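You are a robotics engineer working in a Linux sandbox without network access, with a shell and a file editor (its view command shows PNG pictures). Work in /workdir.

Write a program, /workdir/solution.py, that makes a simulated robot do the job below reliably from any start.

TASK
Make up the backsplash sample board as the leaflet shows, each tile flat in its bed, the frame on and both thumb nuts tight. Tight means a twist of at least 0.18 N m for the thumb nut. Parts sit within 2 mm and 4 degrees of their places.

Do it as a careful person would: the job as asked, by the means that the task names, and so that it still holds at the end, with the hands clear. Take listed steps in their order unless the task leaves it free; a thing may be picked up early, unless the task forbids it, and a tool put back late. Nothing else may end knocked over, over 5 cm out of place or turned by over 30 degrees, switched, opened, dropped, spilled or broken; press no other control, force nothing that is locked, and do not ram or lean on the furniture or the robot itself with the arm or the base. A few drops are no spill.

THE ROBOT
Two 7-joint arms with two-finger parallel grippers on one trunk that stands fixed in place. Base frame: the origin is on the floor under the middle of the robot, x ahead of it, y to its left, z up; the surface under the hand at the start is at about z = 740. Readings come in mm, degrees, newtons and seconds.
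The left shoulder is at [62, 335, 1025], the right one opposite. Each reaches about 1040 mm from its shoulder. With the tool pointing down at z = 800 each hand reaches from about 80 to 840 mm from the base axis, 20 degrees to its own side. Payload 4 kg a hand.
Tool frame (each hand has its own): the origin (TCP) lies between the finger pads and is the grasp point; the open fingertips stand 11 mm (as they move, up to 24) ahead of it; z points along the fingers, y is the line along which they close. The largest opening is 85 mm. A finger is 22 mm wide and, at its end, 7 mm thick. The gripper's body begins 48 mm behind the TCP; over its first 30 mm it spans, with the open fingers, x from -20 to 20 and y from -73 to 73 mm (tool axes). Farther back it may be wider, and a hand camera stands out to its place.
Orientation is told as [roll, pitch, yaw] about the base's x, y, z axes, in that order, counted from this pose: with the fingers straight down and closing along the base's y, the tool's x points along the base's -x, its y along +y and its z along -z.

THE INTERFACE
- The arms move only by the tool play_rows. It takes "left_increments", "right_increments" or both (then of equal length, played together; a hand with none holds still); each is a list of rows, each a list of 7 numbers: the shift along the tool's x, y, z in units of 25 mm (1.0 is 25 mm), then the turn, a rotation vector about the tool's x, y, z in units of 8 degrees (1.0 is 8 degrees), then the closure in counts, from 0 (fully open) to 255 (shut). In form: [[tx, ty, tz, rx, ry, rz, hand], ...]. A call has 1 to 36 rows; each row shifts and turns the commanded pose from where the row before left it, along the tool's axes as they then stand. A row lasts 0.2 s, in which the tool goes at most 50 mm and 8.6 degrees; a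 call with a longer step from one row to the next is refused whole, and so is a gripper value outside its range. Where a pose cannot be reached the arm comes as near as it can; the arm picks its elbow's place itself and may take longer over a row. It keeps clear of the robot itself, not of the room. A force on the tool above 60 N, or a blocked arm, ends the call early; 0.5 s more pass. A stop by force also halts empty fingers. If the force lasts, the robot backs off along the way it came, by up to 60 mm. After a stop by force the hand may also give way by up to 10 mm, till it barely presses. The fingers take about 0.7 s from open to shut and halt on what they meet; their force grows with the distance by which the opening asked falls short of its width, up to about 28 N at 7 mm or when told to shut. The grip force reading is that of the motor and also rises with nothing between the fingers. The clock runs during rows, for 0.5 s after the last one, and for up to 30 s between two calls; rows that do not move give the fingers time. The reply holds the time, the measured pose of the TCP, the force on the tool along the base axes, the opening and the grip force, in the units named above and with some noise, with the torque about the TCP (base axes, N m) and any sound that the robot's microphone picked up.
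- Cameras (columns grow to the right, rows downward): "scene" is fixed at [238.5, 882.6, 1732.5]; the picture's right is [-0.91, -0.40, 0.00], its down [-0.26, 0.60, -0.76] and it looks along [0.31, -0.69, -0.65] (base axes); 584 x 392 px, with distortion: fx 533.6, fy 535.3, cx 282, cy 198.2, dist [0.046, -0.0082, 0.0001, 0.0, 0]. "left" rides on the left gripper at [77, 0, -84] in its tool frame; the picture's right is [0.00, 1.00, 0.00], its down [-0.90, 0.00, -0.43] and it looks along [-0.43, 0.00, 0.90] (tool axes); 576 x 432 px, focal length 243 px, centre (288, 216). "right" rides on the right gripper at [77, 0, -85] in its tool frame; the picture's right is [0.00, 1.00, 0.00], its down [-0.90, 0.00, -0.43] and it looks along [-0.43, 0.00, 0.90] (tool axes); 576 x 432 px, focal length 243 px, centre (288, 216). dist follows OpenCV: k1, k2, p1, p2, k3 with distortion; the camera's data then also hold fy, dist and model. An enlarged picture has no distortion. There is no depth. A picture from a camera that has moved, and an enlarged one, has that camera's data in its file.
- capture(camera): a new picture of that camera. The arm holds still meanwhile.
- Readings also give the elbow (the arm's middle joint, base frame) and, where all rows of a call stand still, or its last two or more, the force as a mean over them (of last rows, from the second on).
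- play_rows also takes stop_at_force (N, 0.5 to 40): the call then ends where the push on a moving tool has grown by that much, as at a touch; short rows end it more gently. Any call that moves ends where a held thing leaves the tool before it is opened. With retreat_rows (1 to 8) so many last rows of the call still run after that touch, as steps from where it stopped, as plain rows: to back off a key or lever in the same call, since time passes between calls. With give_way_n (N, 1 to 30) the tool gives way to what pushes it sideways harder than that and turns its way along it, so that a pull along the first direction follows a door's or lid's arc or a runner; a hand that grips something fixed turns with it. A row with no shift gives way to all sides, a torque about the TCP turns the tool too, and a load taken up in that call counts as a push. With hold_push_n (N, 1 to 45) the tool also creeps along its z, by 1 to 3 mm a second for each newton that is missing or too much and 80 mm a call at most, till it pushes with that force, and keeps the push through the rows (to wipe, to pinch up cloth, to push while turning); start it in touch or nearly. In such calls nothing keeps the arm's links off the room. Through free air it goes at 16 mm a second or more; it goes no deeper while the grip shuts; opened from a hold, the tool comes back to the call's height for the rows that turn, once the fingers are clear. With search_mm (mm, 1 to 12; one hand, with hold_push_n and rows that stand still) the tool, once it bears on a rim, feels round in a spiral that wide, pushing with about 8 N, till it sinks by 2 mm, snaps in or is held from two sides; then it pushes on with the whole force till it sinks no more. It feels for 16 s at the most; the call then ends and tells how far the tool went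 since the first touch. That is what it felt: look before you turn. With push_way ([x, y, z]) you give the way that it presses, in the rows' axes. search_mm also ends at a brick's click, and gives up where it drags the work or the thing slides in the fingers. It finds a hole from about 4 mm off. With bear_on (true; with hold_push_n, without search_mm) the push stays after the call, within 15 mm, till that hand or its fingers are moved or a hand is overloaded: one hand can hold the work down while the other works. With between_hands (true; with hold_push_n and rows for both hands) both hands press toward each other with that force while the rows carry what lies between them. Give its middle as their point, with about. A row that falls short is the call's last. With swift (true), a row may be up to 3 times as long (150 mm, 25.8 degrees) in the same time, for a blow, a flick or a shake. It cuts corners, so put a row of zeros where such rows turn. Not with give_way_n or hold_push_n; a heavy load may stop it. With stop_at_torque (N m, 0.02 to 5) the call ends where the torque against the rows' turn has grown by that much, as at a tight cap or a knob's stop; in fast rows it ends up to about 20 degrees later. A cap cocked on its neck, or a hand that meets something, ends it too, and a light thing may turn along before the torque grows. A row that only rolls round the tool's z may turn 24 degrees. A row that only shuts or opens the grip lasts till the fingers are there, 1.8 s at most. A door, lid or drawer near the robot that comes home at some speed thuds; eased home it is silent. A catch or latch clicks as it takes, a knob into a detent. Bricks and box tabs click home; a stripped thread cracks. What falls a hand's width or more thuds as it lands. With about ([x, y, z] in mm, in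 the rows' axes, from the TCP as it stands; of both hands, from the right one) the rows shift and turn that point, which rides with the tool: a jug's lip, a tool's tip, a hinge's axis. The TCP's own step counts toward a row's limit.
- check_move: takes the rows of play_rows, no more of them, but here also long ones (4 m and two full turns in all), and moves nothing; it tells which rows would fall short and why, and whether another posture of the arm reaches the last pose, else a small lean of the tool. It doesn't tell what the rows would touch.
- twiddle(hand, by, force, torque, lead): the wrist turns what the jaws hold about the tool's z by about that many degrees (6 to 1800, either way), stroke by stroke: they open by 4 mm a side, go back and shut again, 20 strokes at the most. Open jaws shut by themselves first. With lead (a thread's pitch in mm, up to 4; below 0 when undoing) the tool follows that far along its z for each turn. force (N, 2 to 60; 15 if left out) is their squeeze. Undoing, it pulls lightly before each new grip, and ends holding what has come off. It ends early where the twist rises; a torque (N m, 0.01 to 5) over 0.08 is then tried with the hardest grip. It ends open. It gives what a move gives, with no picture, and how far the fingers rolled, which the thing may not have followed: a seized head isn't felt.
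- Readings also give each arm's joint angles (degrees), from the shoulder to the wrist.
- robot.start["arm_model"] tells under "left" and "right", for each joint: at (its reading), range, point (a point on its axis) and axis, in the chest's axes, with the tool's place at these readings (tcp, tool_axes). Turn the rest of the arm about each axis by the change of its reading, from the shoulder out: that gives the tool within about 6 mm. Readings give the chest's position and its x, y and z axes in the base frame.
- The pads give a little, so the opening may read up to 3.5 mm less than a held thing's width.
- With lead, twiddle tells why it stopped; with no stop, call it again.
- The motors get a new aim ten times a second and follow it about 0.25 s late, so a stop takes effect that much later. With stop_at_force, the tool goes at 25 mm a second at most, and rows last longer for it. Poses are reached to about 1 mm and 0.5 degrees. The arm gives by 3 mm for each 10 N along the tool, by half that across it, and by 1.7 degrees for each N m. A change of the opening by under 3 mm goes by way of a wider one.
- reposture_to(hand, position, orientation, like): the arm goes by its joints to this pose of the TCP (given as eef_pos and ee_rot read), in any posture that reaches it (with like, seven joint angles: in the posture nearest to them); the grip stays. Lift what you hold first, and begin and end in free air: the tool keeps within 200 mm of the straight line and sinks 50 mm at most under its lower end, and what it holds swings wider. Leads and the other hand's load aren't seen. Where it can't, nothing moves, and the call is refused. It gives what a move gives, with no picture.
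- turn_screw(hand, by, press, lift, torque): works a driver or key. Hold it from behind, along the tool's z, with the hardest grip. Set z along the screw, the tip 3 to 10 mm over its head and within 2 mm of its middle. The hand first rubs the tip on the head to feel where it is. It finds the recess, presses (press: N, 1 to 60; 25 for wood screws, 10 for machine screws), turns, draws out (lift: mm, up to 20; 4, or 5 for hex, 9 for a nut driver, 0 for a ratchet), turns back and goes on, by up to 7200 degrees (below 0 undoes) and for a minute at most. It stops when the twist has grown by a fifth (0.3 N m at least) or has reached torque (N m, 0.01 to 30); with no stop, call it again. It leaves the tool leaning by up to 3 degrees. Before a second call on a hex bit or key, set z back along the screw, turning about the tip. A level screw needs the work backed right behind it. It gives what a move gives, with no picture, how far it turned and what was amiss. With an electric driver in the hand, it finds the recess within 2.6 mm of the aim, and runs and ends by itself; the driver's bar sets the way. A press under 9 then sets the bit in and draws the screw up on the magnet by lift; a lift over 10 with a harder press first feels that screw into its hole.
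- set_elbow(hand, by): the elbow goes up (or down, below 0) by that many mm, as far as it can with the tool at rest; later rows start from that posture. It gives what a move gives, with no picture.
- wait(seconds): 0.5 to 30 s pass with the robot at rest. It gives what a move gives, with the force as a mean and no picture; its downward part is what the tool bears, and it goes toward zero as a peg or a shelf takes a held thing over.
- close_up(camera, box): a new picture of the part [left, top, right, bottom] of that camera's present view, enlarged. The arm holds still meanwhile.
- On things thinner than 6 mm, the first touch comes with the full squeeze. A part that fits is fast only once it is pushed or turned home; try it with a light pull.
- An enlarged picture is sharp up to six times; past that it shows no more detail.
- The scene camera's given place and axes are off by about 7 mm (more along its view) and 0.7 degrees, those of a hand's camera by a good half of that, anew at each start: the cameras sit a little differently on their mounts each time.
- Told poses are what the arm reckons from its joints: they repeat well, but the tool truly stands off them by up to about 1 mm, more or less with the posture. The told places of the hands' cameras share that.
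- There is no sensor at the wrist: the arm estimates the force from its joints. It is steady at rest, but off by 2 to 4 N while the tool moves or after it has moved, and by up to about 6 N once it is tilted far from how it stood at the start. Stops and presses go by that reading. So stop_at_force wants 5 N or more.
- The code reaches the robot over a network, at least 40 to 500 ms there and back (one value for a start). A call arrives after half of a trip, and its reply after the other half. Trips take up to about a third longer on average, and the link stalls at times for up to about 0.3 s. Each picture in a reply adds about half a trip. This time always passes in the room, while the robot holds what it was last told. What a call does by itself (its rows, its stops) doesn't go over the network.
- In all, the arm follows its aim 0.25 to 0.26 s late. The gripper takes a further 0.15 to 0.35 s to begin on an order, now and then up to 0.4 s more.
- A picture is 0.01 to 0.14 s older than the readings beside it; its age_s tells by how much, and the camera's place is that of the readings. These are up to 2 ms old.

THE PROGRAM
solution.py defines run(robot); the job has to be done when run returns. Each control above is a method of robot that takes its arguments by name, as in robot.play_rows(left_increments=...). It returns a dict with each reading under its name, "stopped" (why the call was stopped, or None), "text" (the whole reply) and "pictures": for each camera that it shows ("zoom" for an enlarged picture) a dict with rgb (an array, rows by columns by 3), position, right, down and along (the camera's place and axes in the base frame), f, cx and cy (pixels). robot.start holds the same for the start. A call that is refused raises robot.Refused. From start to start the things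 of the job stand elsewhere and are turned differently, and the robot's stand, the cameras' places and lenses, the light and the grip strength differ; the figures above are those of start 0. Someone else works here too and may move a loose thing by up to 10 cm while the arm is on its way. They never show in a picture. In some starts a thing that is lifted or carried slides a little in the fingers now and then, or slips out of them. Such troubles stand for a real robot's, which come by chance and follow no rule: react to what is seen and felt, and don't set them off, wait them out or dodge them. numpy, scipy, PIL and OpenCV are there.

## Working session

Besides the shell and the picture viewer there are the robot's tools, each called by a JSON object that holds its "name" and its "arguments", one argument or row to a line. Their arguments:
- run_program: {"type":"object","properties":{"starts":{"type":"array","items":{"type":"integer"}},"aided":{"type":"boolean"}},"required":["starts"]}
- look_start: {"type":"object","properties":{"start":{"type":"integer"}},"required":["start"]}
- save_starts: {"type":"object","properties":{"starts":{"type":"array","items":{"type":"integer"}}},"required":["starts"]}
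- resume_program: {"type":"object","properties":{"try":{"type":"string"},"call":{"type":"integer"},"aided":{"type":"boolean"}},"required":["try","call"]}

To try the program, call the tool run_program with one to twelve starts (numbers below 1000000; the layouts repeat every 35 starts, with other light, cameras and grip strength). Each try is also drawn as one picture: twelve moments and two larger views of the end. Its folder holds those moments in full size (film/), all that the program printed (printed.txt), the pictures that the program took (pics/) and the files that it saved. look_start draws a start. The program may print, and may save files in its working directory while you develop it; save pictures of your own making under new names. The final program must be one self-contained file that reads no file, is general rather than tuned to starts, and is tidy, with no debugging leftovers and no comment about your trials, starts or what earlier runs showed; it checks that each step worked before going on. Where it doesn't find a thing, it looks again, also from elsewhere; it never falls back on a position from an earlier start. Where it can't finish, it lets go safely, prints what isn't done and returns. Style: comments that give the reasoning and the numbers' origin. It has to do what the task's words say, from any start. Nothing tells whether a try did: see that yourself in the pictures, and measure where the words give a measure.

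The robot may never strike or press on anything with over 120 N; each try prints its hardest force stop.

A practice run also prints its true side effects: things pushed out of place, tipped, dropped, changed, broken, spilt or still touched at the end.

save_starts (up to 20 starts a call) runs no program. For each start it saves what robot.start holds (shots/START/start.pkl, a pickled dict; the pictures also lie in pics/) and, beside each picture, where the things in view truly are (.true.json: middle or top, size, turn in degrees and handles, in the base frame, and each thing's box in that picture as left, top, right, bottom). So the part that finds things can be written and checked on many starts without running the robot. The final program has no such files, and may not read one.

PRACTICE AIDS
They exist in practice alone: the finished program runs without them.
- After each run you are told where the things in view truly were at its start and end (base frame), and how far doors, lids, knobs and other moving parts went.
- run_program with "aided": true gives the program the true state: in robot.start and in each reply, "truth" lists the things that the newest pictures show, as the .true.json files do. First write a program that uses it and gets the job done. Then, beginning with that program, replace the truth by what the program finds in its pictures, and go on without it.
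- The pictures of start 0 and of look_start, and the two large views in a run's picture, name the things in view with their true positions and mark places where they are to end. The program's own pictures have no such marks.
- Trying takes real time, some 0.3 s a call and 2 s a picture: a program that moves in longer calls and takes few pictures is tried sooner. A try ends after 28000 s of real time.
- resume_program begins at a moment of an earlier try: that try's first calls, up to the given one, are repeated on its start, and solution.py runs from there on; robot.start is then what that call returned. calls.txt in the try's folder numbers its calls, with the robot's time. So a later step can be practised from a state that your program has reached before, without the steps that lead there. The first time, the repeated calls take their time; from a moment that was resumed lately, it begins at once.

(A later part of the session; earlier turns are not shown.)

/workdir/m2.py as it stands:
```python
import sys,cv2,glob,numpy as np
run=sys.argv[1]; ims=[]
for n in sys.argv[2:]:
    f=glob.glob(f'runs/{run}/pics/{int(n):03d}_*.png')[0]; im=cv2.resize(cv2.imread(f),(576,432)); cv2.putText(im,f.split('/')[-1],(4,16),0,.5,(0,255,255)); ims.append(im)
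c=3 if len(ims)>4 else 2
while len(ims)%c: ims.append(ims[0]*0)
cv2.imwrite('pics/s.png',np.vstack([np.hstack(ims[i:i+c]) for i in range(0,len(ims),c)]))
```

View /workdir/pics/s.png

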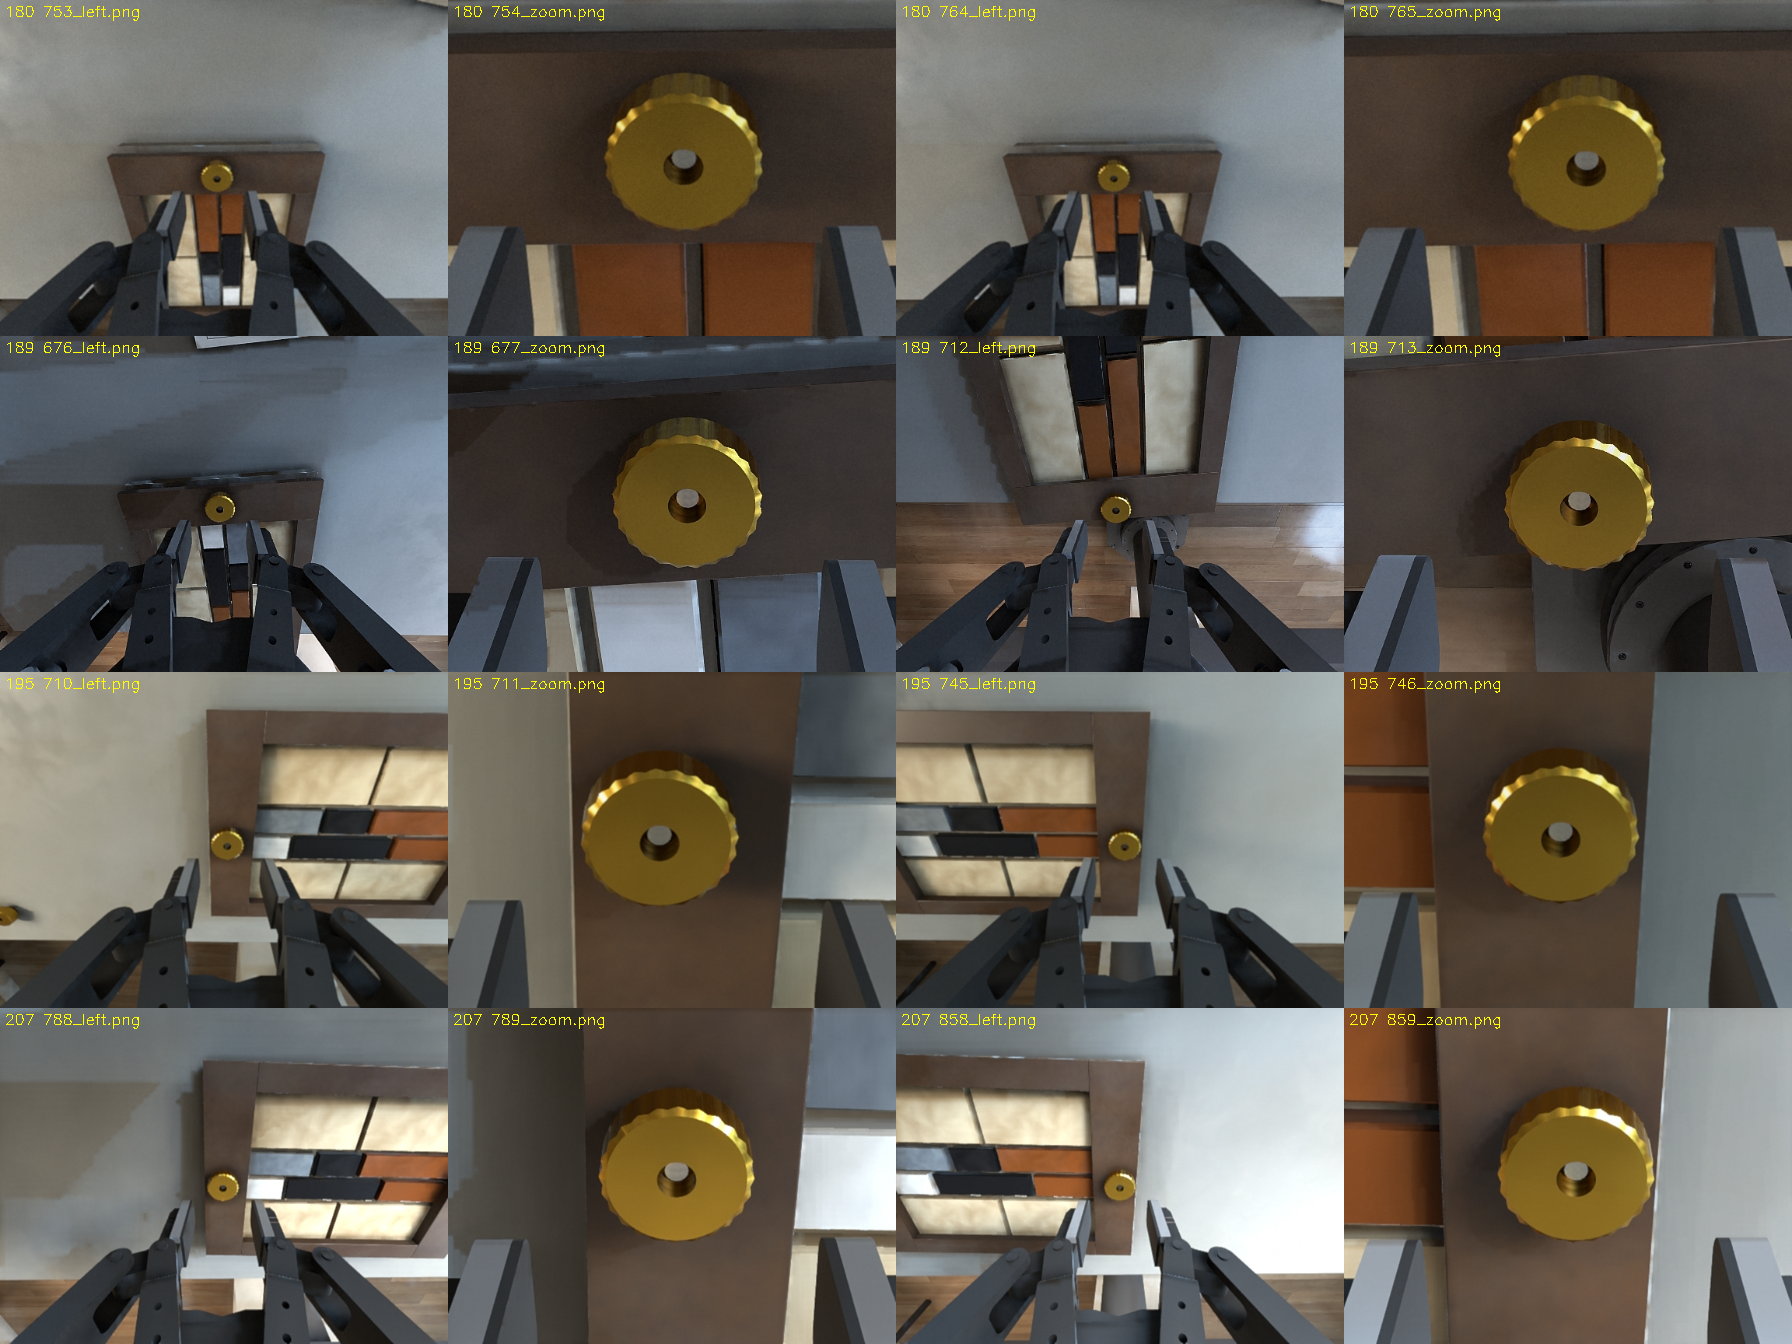

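```bash
cd /workdir; grep -n "twiddle" runs/031_start180/calls.txt; ls runs/031_start180/pics/*.png | sed 's/.*\///' | sort -n | tail -22 | tr '\n' ' '; echo; for s in 209 177 183 186 189 192 195 198 201 204 207; do echo -n "$s: "; grep -c twiddle runs/031_start$s/calls.txt; done; tail -75 runs/031_start180/calls.txt | awk '{printf "%s:%s:%s ", $1,$2,$4}'
```

```text
641:641 1201.5 s twiddle
642:642 1260.8 s twiddle
643:643 1323.1 s twiddle
644:644 1384.6 s twiddle
645:645 1417.8 s twiddle
684:684 1544.6 s twiddle
685:685 1604.3 s twiddle
686:686 1673.2 s twiddle
687:687 1736.4 s twiddle
688:688 1807.1 s twiddle
697:697 1894.8 s twiddle
698:698 1965.6 s twiddle
699:699 1994.2 s twiddle
638_right.png 643_left.png 654_zoom.png 657_zoom.png 659_zoom.png 664_zoom.png 666_zoom.png 668_right.png 674_zoom.png 685_zoom.png 687_left.png 706_left.png 707_zoom.png 711_zoom.png 718_zoom.png 722_zoom.png 732_zoom.png 734_left.png 753_left.png 754_zoom.png 764_left.png 765_zoom.png 
209: 6
177: 7
183: 6
186: 6
189: 9
192: 7
195: 6
198: 6
201: 6
204: 6
207: 6
635:1131.2:play_rows 636:1132.1:play_rows 637:1133.0:play_rows 638:1133.8:play_rows 639:1136.1:play_rows 640:1137.8:play_rows 641:1201.5:twiddle 642:1260.8:twiddle 643:1323.1:twiddle 644:1384.6:twiddle 645:1417.8:twiddle 646:1419.9:play_rows 647:1425.2:play_rows 648:1428.3:play_rows 649:1428.5:capture 650:1428.8:close_up 651:1430.0:play_rows 652:1433.3:play_rows 653:1434.6:play_rows 654:1434.8:close_up 655:1437.1:play_rows 656:1439.2:play_rows 657:1441.7:play_rows 658:1444.6:play_rows 659:1446.3:play_rows 660:1448.5:play_rows 661:1448.7:close_up 662:1449.9:play_rows 663:1451.8:play_rows 664:1454.3:play_rows 665:1454.5:close_up 666:1456.7:play_rows 667:1457.6:play_rows 668:1458.5:play_rows 669:1459.4:play_rows 670:1463.1:play_rows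 671:1464.0:play_rows 672:1465.3:play_rows 673:1467.2:play_rows 674:1471.3:play_rows 675:1471.5:close_up 676:1472.8:play_rows 677:1473.0:capture 678:1475.0:play_rows 679:1475.9:play_rows 680:1476.9:play_rows 681:1477.8:play_rows 682:1480.0:play_rows 683:1482.0:play_rows 684:1544.6:twiddle 685:1604.3:twiddle 686:1673.2:twiddle 687:1736.4:twiddle 688:1807.1:twiddle 689:1809.2:play_rows 690:1810.1:play_rows 691:1815.4:play_rows 692:1817.5:play_rows 693:1817.7:capture 694:1818.0:close_up 695:1819.9:play_rows 696:1821.8:play_rows 697:1894.8:twiddle 698:1965.6:twiddle 699:1994.2:twiddle 700:1996.7:play_rows 701:1997.6:play_rows 702:2002.1:play_rows 703:2002.3:capture 704:2002.6:close_up 705:2004.3:play_rows 706:2006.2:play_rows 707:2009.8:play_rows 708:2010.8:play_rows 709:2014.2:reposture_to 
```

```bash
cd /workdir; python3 m2.py 031_start180 706 707 754 765
```

```text
(no output)
```

View /workdir/pics/s.png

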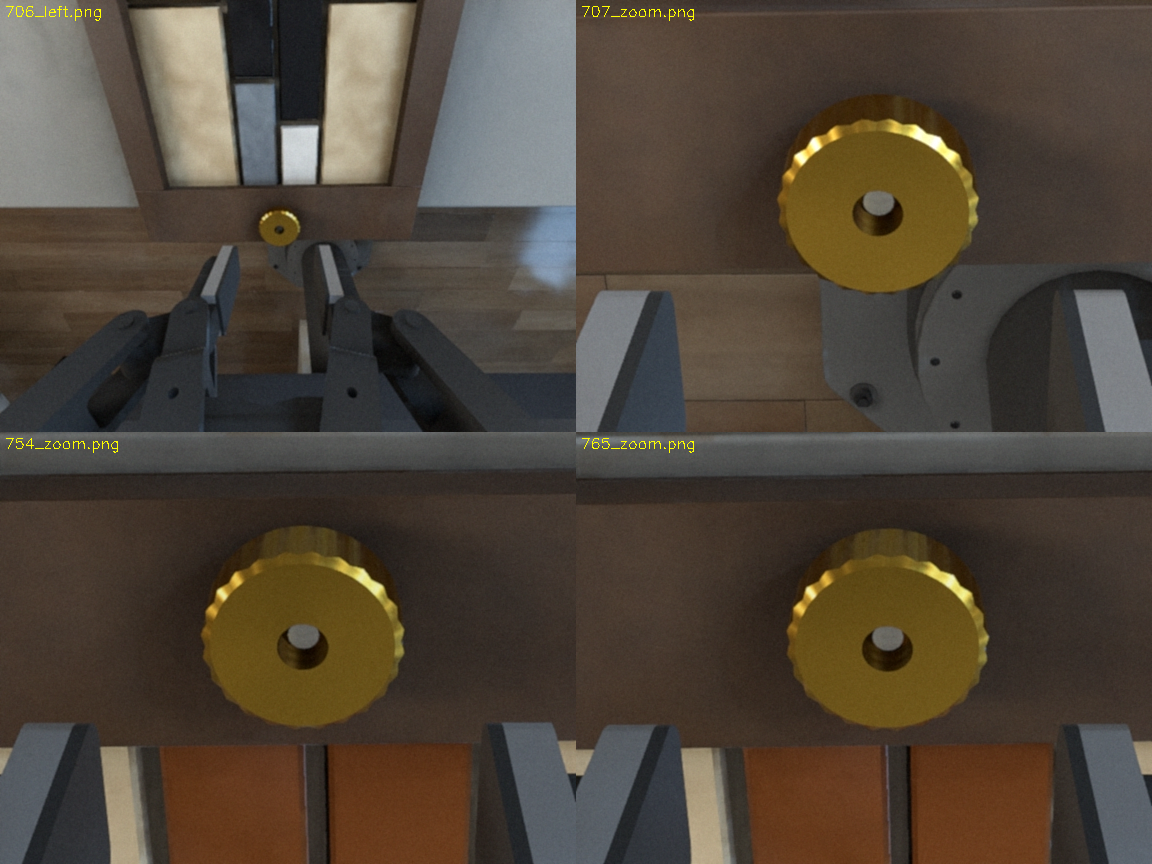

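```bash
cd /workdir; cmp solution.py final_v11.py && cmp solution.py runs/031_start180/solution.py && echo same; sed -n '/^class Hand/,/def waypoints/p' src/a_core.py | head -90
```

```text
same
class Hand:
    """One arm, moved by absolute poses. aim mirrors the robot's commanded pose, from which the rows count."""

    def __init__(self, robot, name):
        self.robot, self.name = robot, name
        self.side = 1 if name == "left" else -1
        self.reading = robot.start
        self.excess = 0.0  # by how much the arm tells its height too high
        self.touches = []  # and what each touch on the table gave for that
        chest = Pose(robot.start["chest position"], np.array(robot.start["chest axes"], float).T)
        self.shoulder = chest(robot.start["arm_model"][name]["point"][1])
        self.aim = self.pose
        self.closure = 0
        self.mount = MOUNT
        self.f = float(robot.start["pictures"][name]["f"])
        self.load = None  # the part in the fingers; its pose stays that from which it was picked
        self.gripped = self.held = None  # its pose in the tool's axes: as it was gripped, and as it was last seen

    @property
    def pose(self):
        turn = Rotation.from_euler("xyz", self.reading[self.name + "_ee_rot"], degrees=True)
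        return Pose(self.reading[self.name + "_eef_pos"], turn.as_matrix() @ TOOL_DOWN).raised(-self.excess)

    @property
    def opening(self):
        return float(self.reading[self.name + "_opening"])

    @property
    def tips(self):
        """The height of the fingertips."""
        return self.pose([0, 0, tip_reach(self.opening)])[2]

    @staticmethod
    def waypoints(start, goal, step, turn=8.0, ease=True):
```

```bash
cd /workdir; cmp solution.py final_v11.py && echo "solution.py is v11"; ls runs | tail -3
```

```text
solution.py is v11
031_start204
031_start207
031_start209
```

```bash
cd /workdir; cat > solution.py <<'E'
import numpy as np
from scipy.spatial.transform import Rotation
DOWN = np.diag([-1.0, 1.0, -1.0])
def run(robot):
    S = {'r': robot.start}
    def play(rows):
        S['r'] = robot.play_rows(left_increments=[[float(v) for v in row[:6]] + [int(row[6])] for row in rows]); return S['r']
    def shift(d, n, grip):
        R = Rotation.from_euler('xyz', S['r']['left_ee_rot'], degrees=True).as_matrix() @ DOWN
        return play([list(R.T @ np.array(d, float) / 25 / n) + [0, 0, 0, grip]] * n + [[0] * 6 + [grip]] * 2)
    def measure(tag):
        r = play([[0] * 6 + [255]] * 8); r = play([[0] * 6 + [255]] * 4)
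        t0, y0 = r['left_torque'][2], r['left_ee_rot'][2]
        print(tag, 'at', r['left_eef_pos'], 'opening', r['left_opening'], 'torque', r['left_torque'])
        out = []
        for k in range(16):
            r = play([[0, 0, 0, 0, 0, -0.6 / 8, 255]] + [[0] * 6 + [255]] * 3)
            out.append((round(r['left_ee_rot'][2] - y0, 1), round(r['left_torque'][2] - t0, 3)))
        print(' undoing (deg, N m):', out)
        play([[0] * 6 + [130]] * 6)
    for _ in range(5):
        r = S['r'] = robot.twiddle(hand='left', by=1800, force=15, torque=0.3, lead=1.0)
        print(r['left_eef_pos'], [l[:260] for l in r['text'].split('\n') if not l.startswith(('left_', 'right_', 'chest', 'time'))])
        if r['stopped']: break
    measure('second nut')
    shift([0, 0, 50], 4, 130); shift([-244, -4.3, 0], 12, 130); shift([0, 0, -50], 8, 130)
    measure('first nut')
    shift([0, 0, 50], 4, 130)
E
python3 -m pyflakes solution.py 2>/dev/null
```

```text
(no output)
```

{"name": "resume_program", "arguments": {
  "try": "031_start180",
  "call": 696
}}

```text
start 180: the program ran to its end; ended at 2056 s after 45 calls; force stops 0; side effects: none; picture: runs/032_start180/film.png
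truly, at the start (base frame, mm): sample board middle [688.0, 28.0, 762.0], turned -1.0 degrees; travertine tile middle [652.0, -178.0, 745.0], turned -85.0 degrees; travertine tile middle [674.0, -356.0, 745.0], turned 82.0 degrees; medium slate strip middle [519.0, -393.0, 745.0], turned 52.0 degrees; short glass strip middle [595.0, -155.0, 745.0], turned -93.0 degrees; long glass strip middle [531.0, -240.0, 745.0], turned -98.0 degrees; short marble strip middle [842.0, -399.0, 745.0], turned 69.0 degrees; long glass strip middle [580.0, -252.0, 745.0], turned -95.0 degrees; medium glass strip middle [536.0, -157.0, 745.0], turned 13.0 degrees; travertine tile middle [830.0, -171.0, 745.0], turned -24.0 degrees; travertine tile middle [751.0, -332.0, 745.0], turned -90.0 degrees; sample frame middle [684.0, 285.0, 744.0], turned 11.0 degrees; thumb nut middle [679.0, 450.0, 747.0], turned -136.0 degrees; thumb nut middle [767.0, 465.0, 747.0], turned 130.0 degrees; model end wall middle [610.0, -487.0, 780.0], turned 0.0 degrees; model partition middle [610.0, -529.0, 780.0], turned 0.0 degrees
truly, at the end (base frame, mm): sample board middle [613.0, 145.0, 762.0], turned 1.0 degrees; travertine tile middle [560.0, 198.0, 759.0], turned 1.0 degrees; travertine tile middle [562.0, 90.0, 759.0], turned 1.0 degrees; medium slate strip middle [543.0, 157.0, 759.0], turned 1.0 degrees; short glass strip middle [599.0, 158.0, 759.0], turned -179.0 degrees; long glass strip middle [668.0, 159.0, 759.0], turned -179.0 degrees; short marble strip middle [531.0, 130.0, 759.0], turned 1.0 degrees; long glass strip middle [601.0, 131.0, 759.0], turned -179.0 degrees; medium glass strip middle [682.0, 132.0, 759.0], turned 1.0 degrees; travertine tile middle [665.0, 92.0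, 759.0], turned 1.0 degrees; travertine tile middle [664.0, 200.0, 759.0], turned 1.0 degrees; sample frame middle [612.0, 146.0, 769.0], turned 1.0 degrees; thumb nut middle [491.0, 144.0, 780.0], turned 173.0 degrees; thumb nut middle [735.0, 147.0, 780.0], turned 83.0 degrees; model partition middle [610.0, -529.0, 780.0], turned 0.0 degrees; model end wall middle [610.0, -487.0, 780.0], turned 0.0 degrees
[734.5, 147.7, 797.3] ['fingers rolled: 720.0', 'strokes: 6']
[733.5, 147.0, 797.3] ['fingers rolled: 541.0', 'strokes: 6']
[735.1, 148.1, 797.2] ['fingers rolled: 141.0', 'strokes: 5', 'stopped: the twist at the wrist rose to the torque asked for']
second nut at [735.1, 148.1, 797.3] opening 24.8 torque [0.22, 0.11, 0.01]
 undoing (deg, N m): [(0.1, -0.03), (0.9, -0.19), (1.4, -0.18), (1.8, -0.16), (2.4, -0.24), (3.0, -0.21), (3.7, -0.25), (4.2, -0.28), (4.7, -0.35), (5.6, -0.2), (6.0, -0.18), (6.4, -0.15), (7.2, -0.24), (7.6, -0.38), (8.5, -0.3), (8.8, -0.35)]
first nut at [491.1, 145.1, 797.6] opening 25.8 torque [0.16, 0.09, 0.06]
 undoing (deg, N m): [(0.4, -0.23), (0.9, -0.12), (1.6, -0.1), (2.1, -0.11), (2.6, -0.1), (3.4, -0.15), (3.9, -0.15), (4.4, -0.13), (5.2, -0.16), (5.8, -0.2), (6.3, -0.15), (7.2, -0.13), (7.8, -0.14), (8.4, -0.23), (9.0, -0.11), (9.6, -0.08)]
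```

```bash
cd /workdir; cp solution.py /tmp/twist_rig.py; cp final_v11.py solution.py; cmp solution.py runs/031_start180/solution.py && echo "restored: same as run 031"
```

```text
restored: same as run 031
```

```bash
cd /workdir; cat > solution.py <<'E'
import numpy as np
from scipy.spatial.transform import Rotation
DOWN = np.diag([-1.0, 1.0, -1.0])
def run(robot):
    S = {'r': robot.start}
    def play(rows):
        S['r'] = robot.play_rows(left_increments=[[float(v) for v in row[:6]] + [int(row[6])] for row in rows]); return S['r']
    def shift(d, n, grip):
        R = Rotation.from_euler('xyz', S['r']['left_ee_rot'], degrees=True).as_matrix() @ DOWN
        return play([list(R.T @ np.array(d, float) / 25 / n) + [0, 0, 0, grip]] * n + [[0] * 6 + [grip]] * 2)
    def measure(tag, n):
        free = [play([[0, 0, 0, 0, 0, s * 0.6 / 8, 130]] + [[0] * 6 + [130]] * 2)['left_torque'][2] for s in (1, 1, -1, -1)]
        r = play([[0] * 6 + [255]] * 8)
        y0 = r['left_ee_rot'][2]
        print(tag, 'at', r['left_eef_pos'], 'opening', r['left_opening'], 'free', free, 'gripped', r['left_torque'])
        out = []
        for k in range(n):
            r = play([[0, 0, 0, 0, 0, 0.8 / 8, 255]] + [[0] * 6 + [255]] * 2)
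            out.append((round(0.8 * (k + 1), 1), round(y0 - r['left_ee_rot'][2], 1), round(r['left_torque'][2] - np.mean(free), 2)))
        print(' tightening (asked, got, N m):', [tuple(float(v) for v in o) for o in out])
        play([[0] * 6 + [130]] * 5)
    shift([0, 0, 50], 4, 130)
    p = np.array(S['r']['left_eef_pos'])
    shift([491.1 - p[0], 145.1 - p[1], 0], 12, 130); shift([0, 0, 797.6 - S['r']['left_eef_pos'][2]], 6, 130)
    measure('first nut as the program left it', 12)
    r = S['r'] = robot.twiddle(hand='left', by=1800, force=15, torque=0.45, lead=1.0)
    print(r['left_eef_pos'], [l[:260] for l in r['text'].split('\n') if not l.startswith(('left_', 'right_', 'chest', 'time'))])
    measure('after 0.45', 10)
    shift([0, 0, 50], 4, 130)
E
```

```text
(no output)
```

{"name": "resume_program", "arguments": {
  "try": "031_start180",
  "call": 696
}}

```text
start 180: the program ran to its end; ended at 1942 s after 39 calls; force stops 0; side effects: none; picture: runs/033_start180/film.png
truly, at the start (base frame, mm): sample board middle [688.0, 28.0, 762.0], turned -1.0 degrees; travertine tile middle [652.0, -178.0, 745.0], turned -85.0 degrees; travertine tile middle [674.0, -356.0, 745.0], turned 82.0 degrees; medium slate strip middle [519.0, -393.0, 745.0], turned 52.0 degrees; short glass strip middle [595.0, -155.0, 745.0], turned -93.0 degrees; long glass strip middle [531.0, -240.0, 745.0], turned -98.0 degrees; short marble strip middle [842.0, -399.0, 745.0], turned 69.0 degrees; long glass strip middle [580.0, -252.0, 745.0], turned -95.0 degrees; medium glass strip middle [536.0, -157.0, 745.0], turned 13.0 degrees; travertine tile middle [830.0, -171.0, 745.0], turned -24.0 degrees; travertine tile middle [751.0, -332.0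, 745.0], turned -90.0 degrees; sample frame middle [684.0, 285.0, 744.0], turned 11.0 degrees; thumb nut middle [679.0, 450.0, 747.0], turned -136.0 degrees; thumb nut middle [767.0, 465.0, 747.0], turned 130.0 degrees; model end wall middle [610.0, -487.0, 780.0], turned 0.0 degrees; model partition middle [610.0, -529.0, 780.0], turned 0.0 degrees
truly, at the end (base frame, mm): sample board middle [613.0, 145.0, 762.0], turned 1.0 degrees; travertine tile middle [560.0, 198.0, 759.0], turned 1.0 degrees; travertine tile middle [562.0, 90.0, 759.0], turned 1.0 degrees; medium slate strip middle [543.0, 157.0, 759.0], turned 1.0 degrees; short glass strip middle [598.0, 158.0, 759.0], turned -179.0 degrees; long glass strip middle [668.0, 159.0, 759.0], turned -179.0 degrees; short marble strip middle [531.0, 130.0, 759.0], turned 1.0 degrees; long glass strip middle [601.0, 131.0, 759.0], turned -179.0 degrees; medium glass strip middle [682.0, 132.0, 759.0], turned 1.0 degrees; travertine tile middle [665.0, 92.0, 759.0], turned 1.0 degrees; travertine tile middle [664.0, 200.0, 759.0], turned 1.0 degrees; sample frame middle [612.0, 146.0, 769.0], turned 1.0 degrees; thumb nut middle [491.0, 144.0, 780.0], turned 169.0 degrees; thumb nut middle [734.0, 147.0, 780.0], turned 84.0 degrees; model partition middle [610.0, -529.0, 780.0], turned 0.0 degrees; model end wall middle [610.0, -487.0, 780.0], turned 0.0 degrees
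first nut as the program left it at [490.3, 144.2, 798.1] opening 25.2 free [-0.11, -0.04, -0.04, -0.03] gripped [-0.03, -0.14, -0.25]
 tightening (asked, got, N m): [(0.8, 0.7, -0.12), (1.6, 1.4, -0.08), (2.4, 2.2, -0.11), (3.2, 3.2, -0.12), (4.0, 3.9, -0.11), (4.8, 4.6, 0.02), (5.6, 5.1, -0.11), (6.4, 6.2, 0.04), (7.2, 6.8, -0.15), (8.0, 7.7, -0.09), (8.8, 8.2, 0.2), (9.6, 9.0, 0.14)]
[491.7, 144.7, 798.1] ['fingers rolled: 790.0', 'strokes: 7']
after 0.45 at [490.7, 144.1, 798.4] opening 24.8 free [-0.01, -0.03, -0.09, -0.02] gripped [0.03, -0.02, 0.12]
 tightening (asked, got, N m): [(0.8, 0.3, 0.19), (1.6, 1.1, 0.06), (2.4, 1.9, -0.02), (3.2, 2.8, 0.1), (4.0, 3.7, 0.05), (4.8, 4.5, 0.11), (5.6, 5.4, 0.28), (6.4, 6.2, 0.15), (7.2, 7.1, 0.09), (8.0, 7.7, 0.11)]
```

```bash
cd /workdir; cp solution.py /tmp/twist_rig2.py; cp final_v11.py solution.py; cmp solution.py runs/031_start180/solution.py && echo "restored: same as run 031"
```

```text
restored: same as run 031
```

```bash
cd /workdir; cat > solution.py <<'E'
import numpy as np
from scipy.spatial.transform import Rotation
DOWN = np.diag([-1.0, 1.0, -1.0])
def run(robot):
    S = {'r': robot.start}
    def shift(d, n):
        R = Rotation.from_euler('xyz', S['r']['left_ee_rot'], degrees=True).as_matrix() @ DOWN
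        S['r'] = robot.play_rows(left_increments=[[float(v) for v in R.T @ np.array(d, float) / 25 / n] + [0, 0, 0, 130]] * n)
    shift([0, 0, 50], 4)
    p = S['r']['left_eef_pos']
    shift([491.1 - p[0], 145.1 - p[1], 0], 10)
E
```

```text
(no output)
```

{"name": "resume_program", "arguments": {
  "try": "031_start180",
  "call": 696
}}

```text
start 180: the program ran to its end; ended at 1827 s after 2 calls; force stops 0; side effects: none; picture: runs/034_start180/film.png
truly, at the start (base frame, mm): sample board middle [688.0, 28.0, 762.0], turned -1.0 degrees; travertine tile middle [652.0, -178.0, 745.0], turned -85.0 degrees; travertine tile middle [674.0, -356.0, 745.0], turned 82.0 degrees; medium slate strip middle [519.0, -393.0, 745.0], turned 52.0 degrees; short glass strip middle [595.0, -155.0, 745.0], turned -93.0 degrees; long glass strip middle [531.0, -240.0, 745.0], turned -98.0 degrees; short marble strip middle [842.0, -399.0, 745.0], turned 69.0 degrees; long glass strip middle [580.0, -252.0, 745.0], turned -95.0 degrees; medium glass strip middle [536.0, -157.0, 745.0], turned 13.0 degrees; travertine tile middle [830.0, -171.0, 745.0], turned -24.0 degrees; travertine tile middle [751.0, -332.0, 745.0], turned -90.0 degrees; sample frame middle [684.0, 285.0, 744.0], turned 11.0 degrees; thumb nut middle [679.0, 450.0, 747.0], turned -136.0 degrees; thumb nut middle [767.0, 465.0, 747.0], turned 130.0 degrees; model end wall middle [610.0, -487.0, 780.0], turned 0.0 degrees; model partition middle [610.0, -529.0, 780.0], turned 0.0 degrees
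truly, at the end (base frame, mm): sample board middle [613.0, 145.0, 762.0], turned 1.0 degrees; travertine tile middle [560.0, 198.0, 759.0], turned 1.0 degrees; travertine tile middle [562.0, 90.0, 759.0], turned 1.0 degrees; medium slate strip middle [543.0, 157.0, 759.0], turned 1.0 degrees; short glass strip middle [599.0, 158.0, 759.0], turned -179.0 degrees; long glass strip middle [668.0, 159.0, 759.0], turned -179.0 degrees; short marble strip middle [531.0, 130.0, 759.0], turned 1.0 degrees; long glass strip middle [601.0, 131.0, 759.0], turned -179.0 degrees; medium glass strip middle [682.0, 133.0, 759.0], turned 1.0 degrees; travertine tile middle [665.0, 92.0, 759.0], turned 1.0 degrees; travertine tile middle [664.0, 200.0, 759.0], turned 1.0 degrees; sample frame middle [612.0, 146.0, 769.0], turned 1.0 degrees; thumb nut middle [491.0, 144.0, 780.0], turned 173.0 degrees; thumb nut middle [735.0, 147.0, 780.0], turned 84.0 degrees; model partition middle [610.0, -529.0, 780.0], turned 0.0 degrees; model end wall middle [610.0, -487.0, 780.0], turned 0.0 degrees
```

```bash
cd /workdir; cp final_v11.py solution.py; cmp solution.py runs/031_start180/solution.py && echo "restored: same as run 031"; grep -n -i -E "open\(|pickle|truth|start [0-9]|run 0|trial" solution.py; grep -c "left the tool" runs/031_start*/printed.txt | grep -v ":0"; grep -c "not in the fingers" runs/031_start*/printed.txt | grep -v ":0"
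```

```text
restored: same as run 031
632:    """The pose within +-spread (mm, degrees) at which the edges fit best: a swarm of trials, coarse to fine."""
643:    trials = random.uniform(-spread, spread, (8000, 6))
646:        score = sum(p.scores(trials @ rate.T, blur) for p, rate in zip(seen, rates))
647:        score *= 1 - 0.01 * ((trials / spread) ** 2).sum(1)  # of equal fits, the nearer one
648:        best = trials[np.argsort(-score)[:60]]
652:        # New trials scatter round the best ones, widest in the directions that move the edges least.
655:        trials = np.clip(np.r_[best, np.repeat(best, 40, 0) + scatter], -spread, spread)
1217:        trials = [Thing(kind, flat(UP * TABLE, self.board.pose.yaw + turn)) for turn in range(0, 180, 30)]
1218:        return [(trial, places[self.edge_room(trial, places) > 3]) for trial in trials]
1223:        for trial, places in self.spots(part.kind, hands):
1224:            effort = 0.1 * (gap_xy(places, part.pose.p) + abs(wrap(trial.pose.yaw - part.pose.yaw, 180)))
1227:            effort += 2 * np.maximum(30 - self.edge_room(trial, places), 0)
1229:                effort[crowded(trial, zone, places, 6)] = np.inf
1233:                masks.append(crowded(trial, other, places))
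1234:                effort += 0.2 * HANDLING * crowded(trial, other, places, 8)
1235:            poses += [trial.pose.shifted(place) for place in places]
1278:        covered = [crowded(trial, self.board, places[:, None] - shifts[asking], spare / 2).all(0)
1279:                   for trial, places in self.spots(largest, self.hands, spare / 2)]
runs/031_start192/printed.txt:2
runs/031_start195/printed.txt:1
runs/031_start201/printed.txt:1
runs/031_start207/printed.txt:2
runs/031_start209/printed.txt:1
runs/031_start201/printed.txt:2
```

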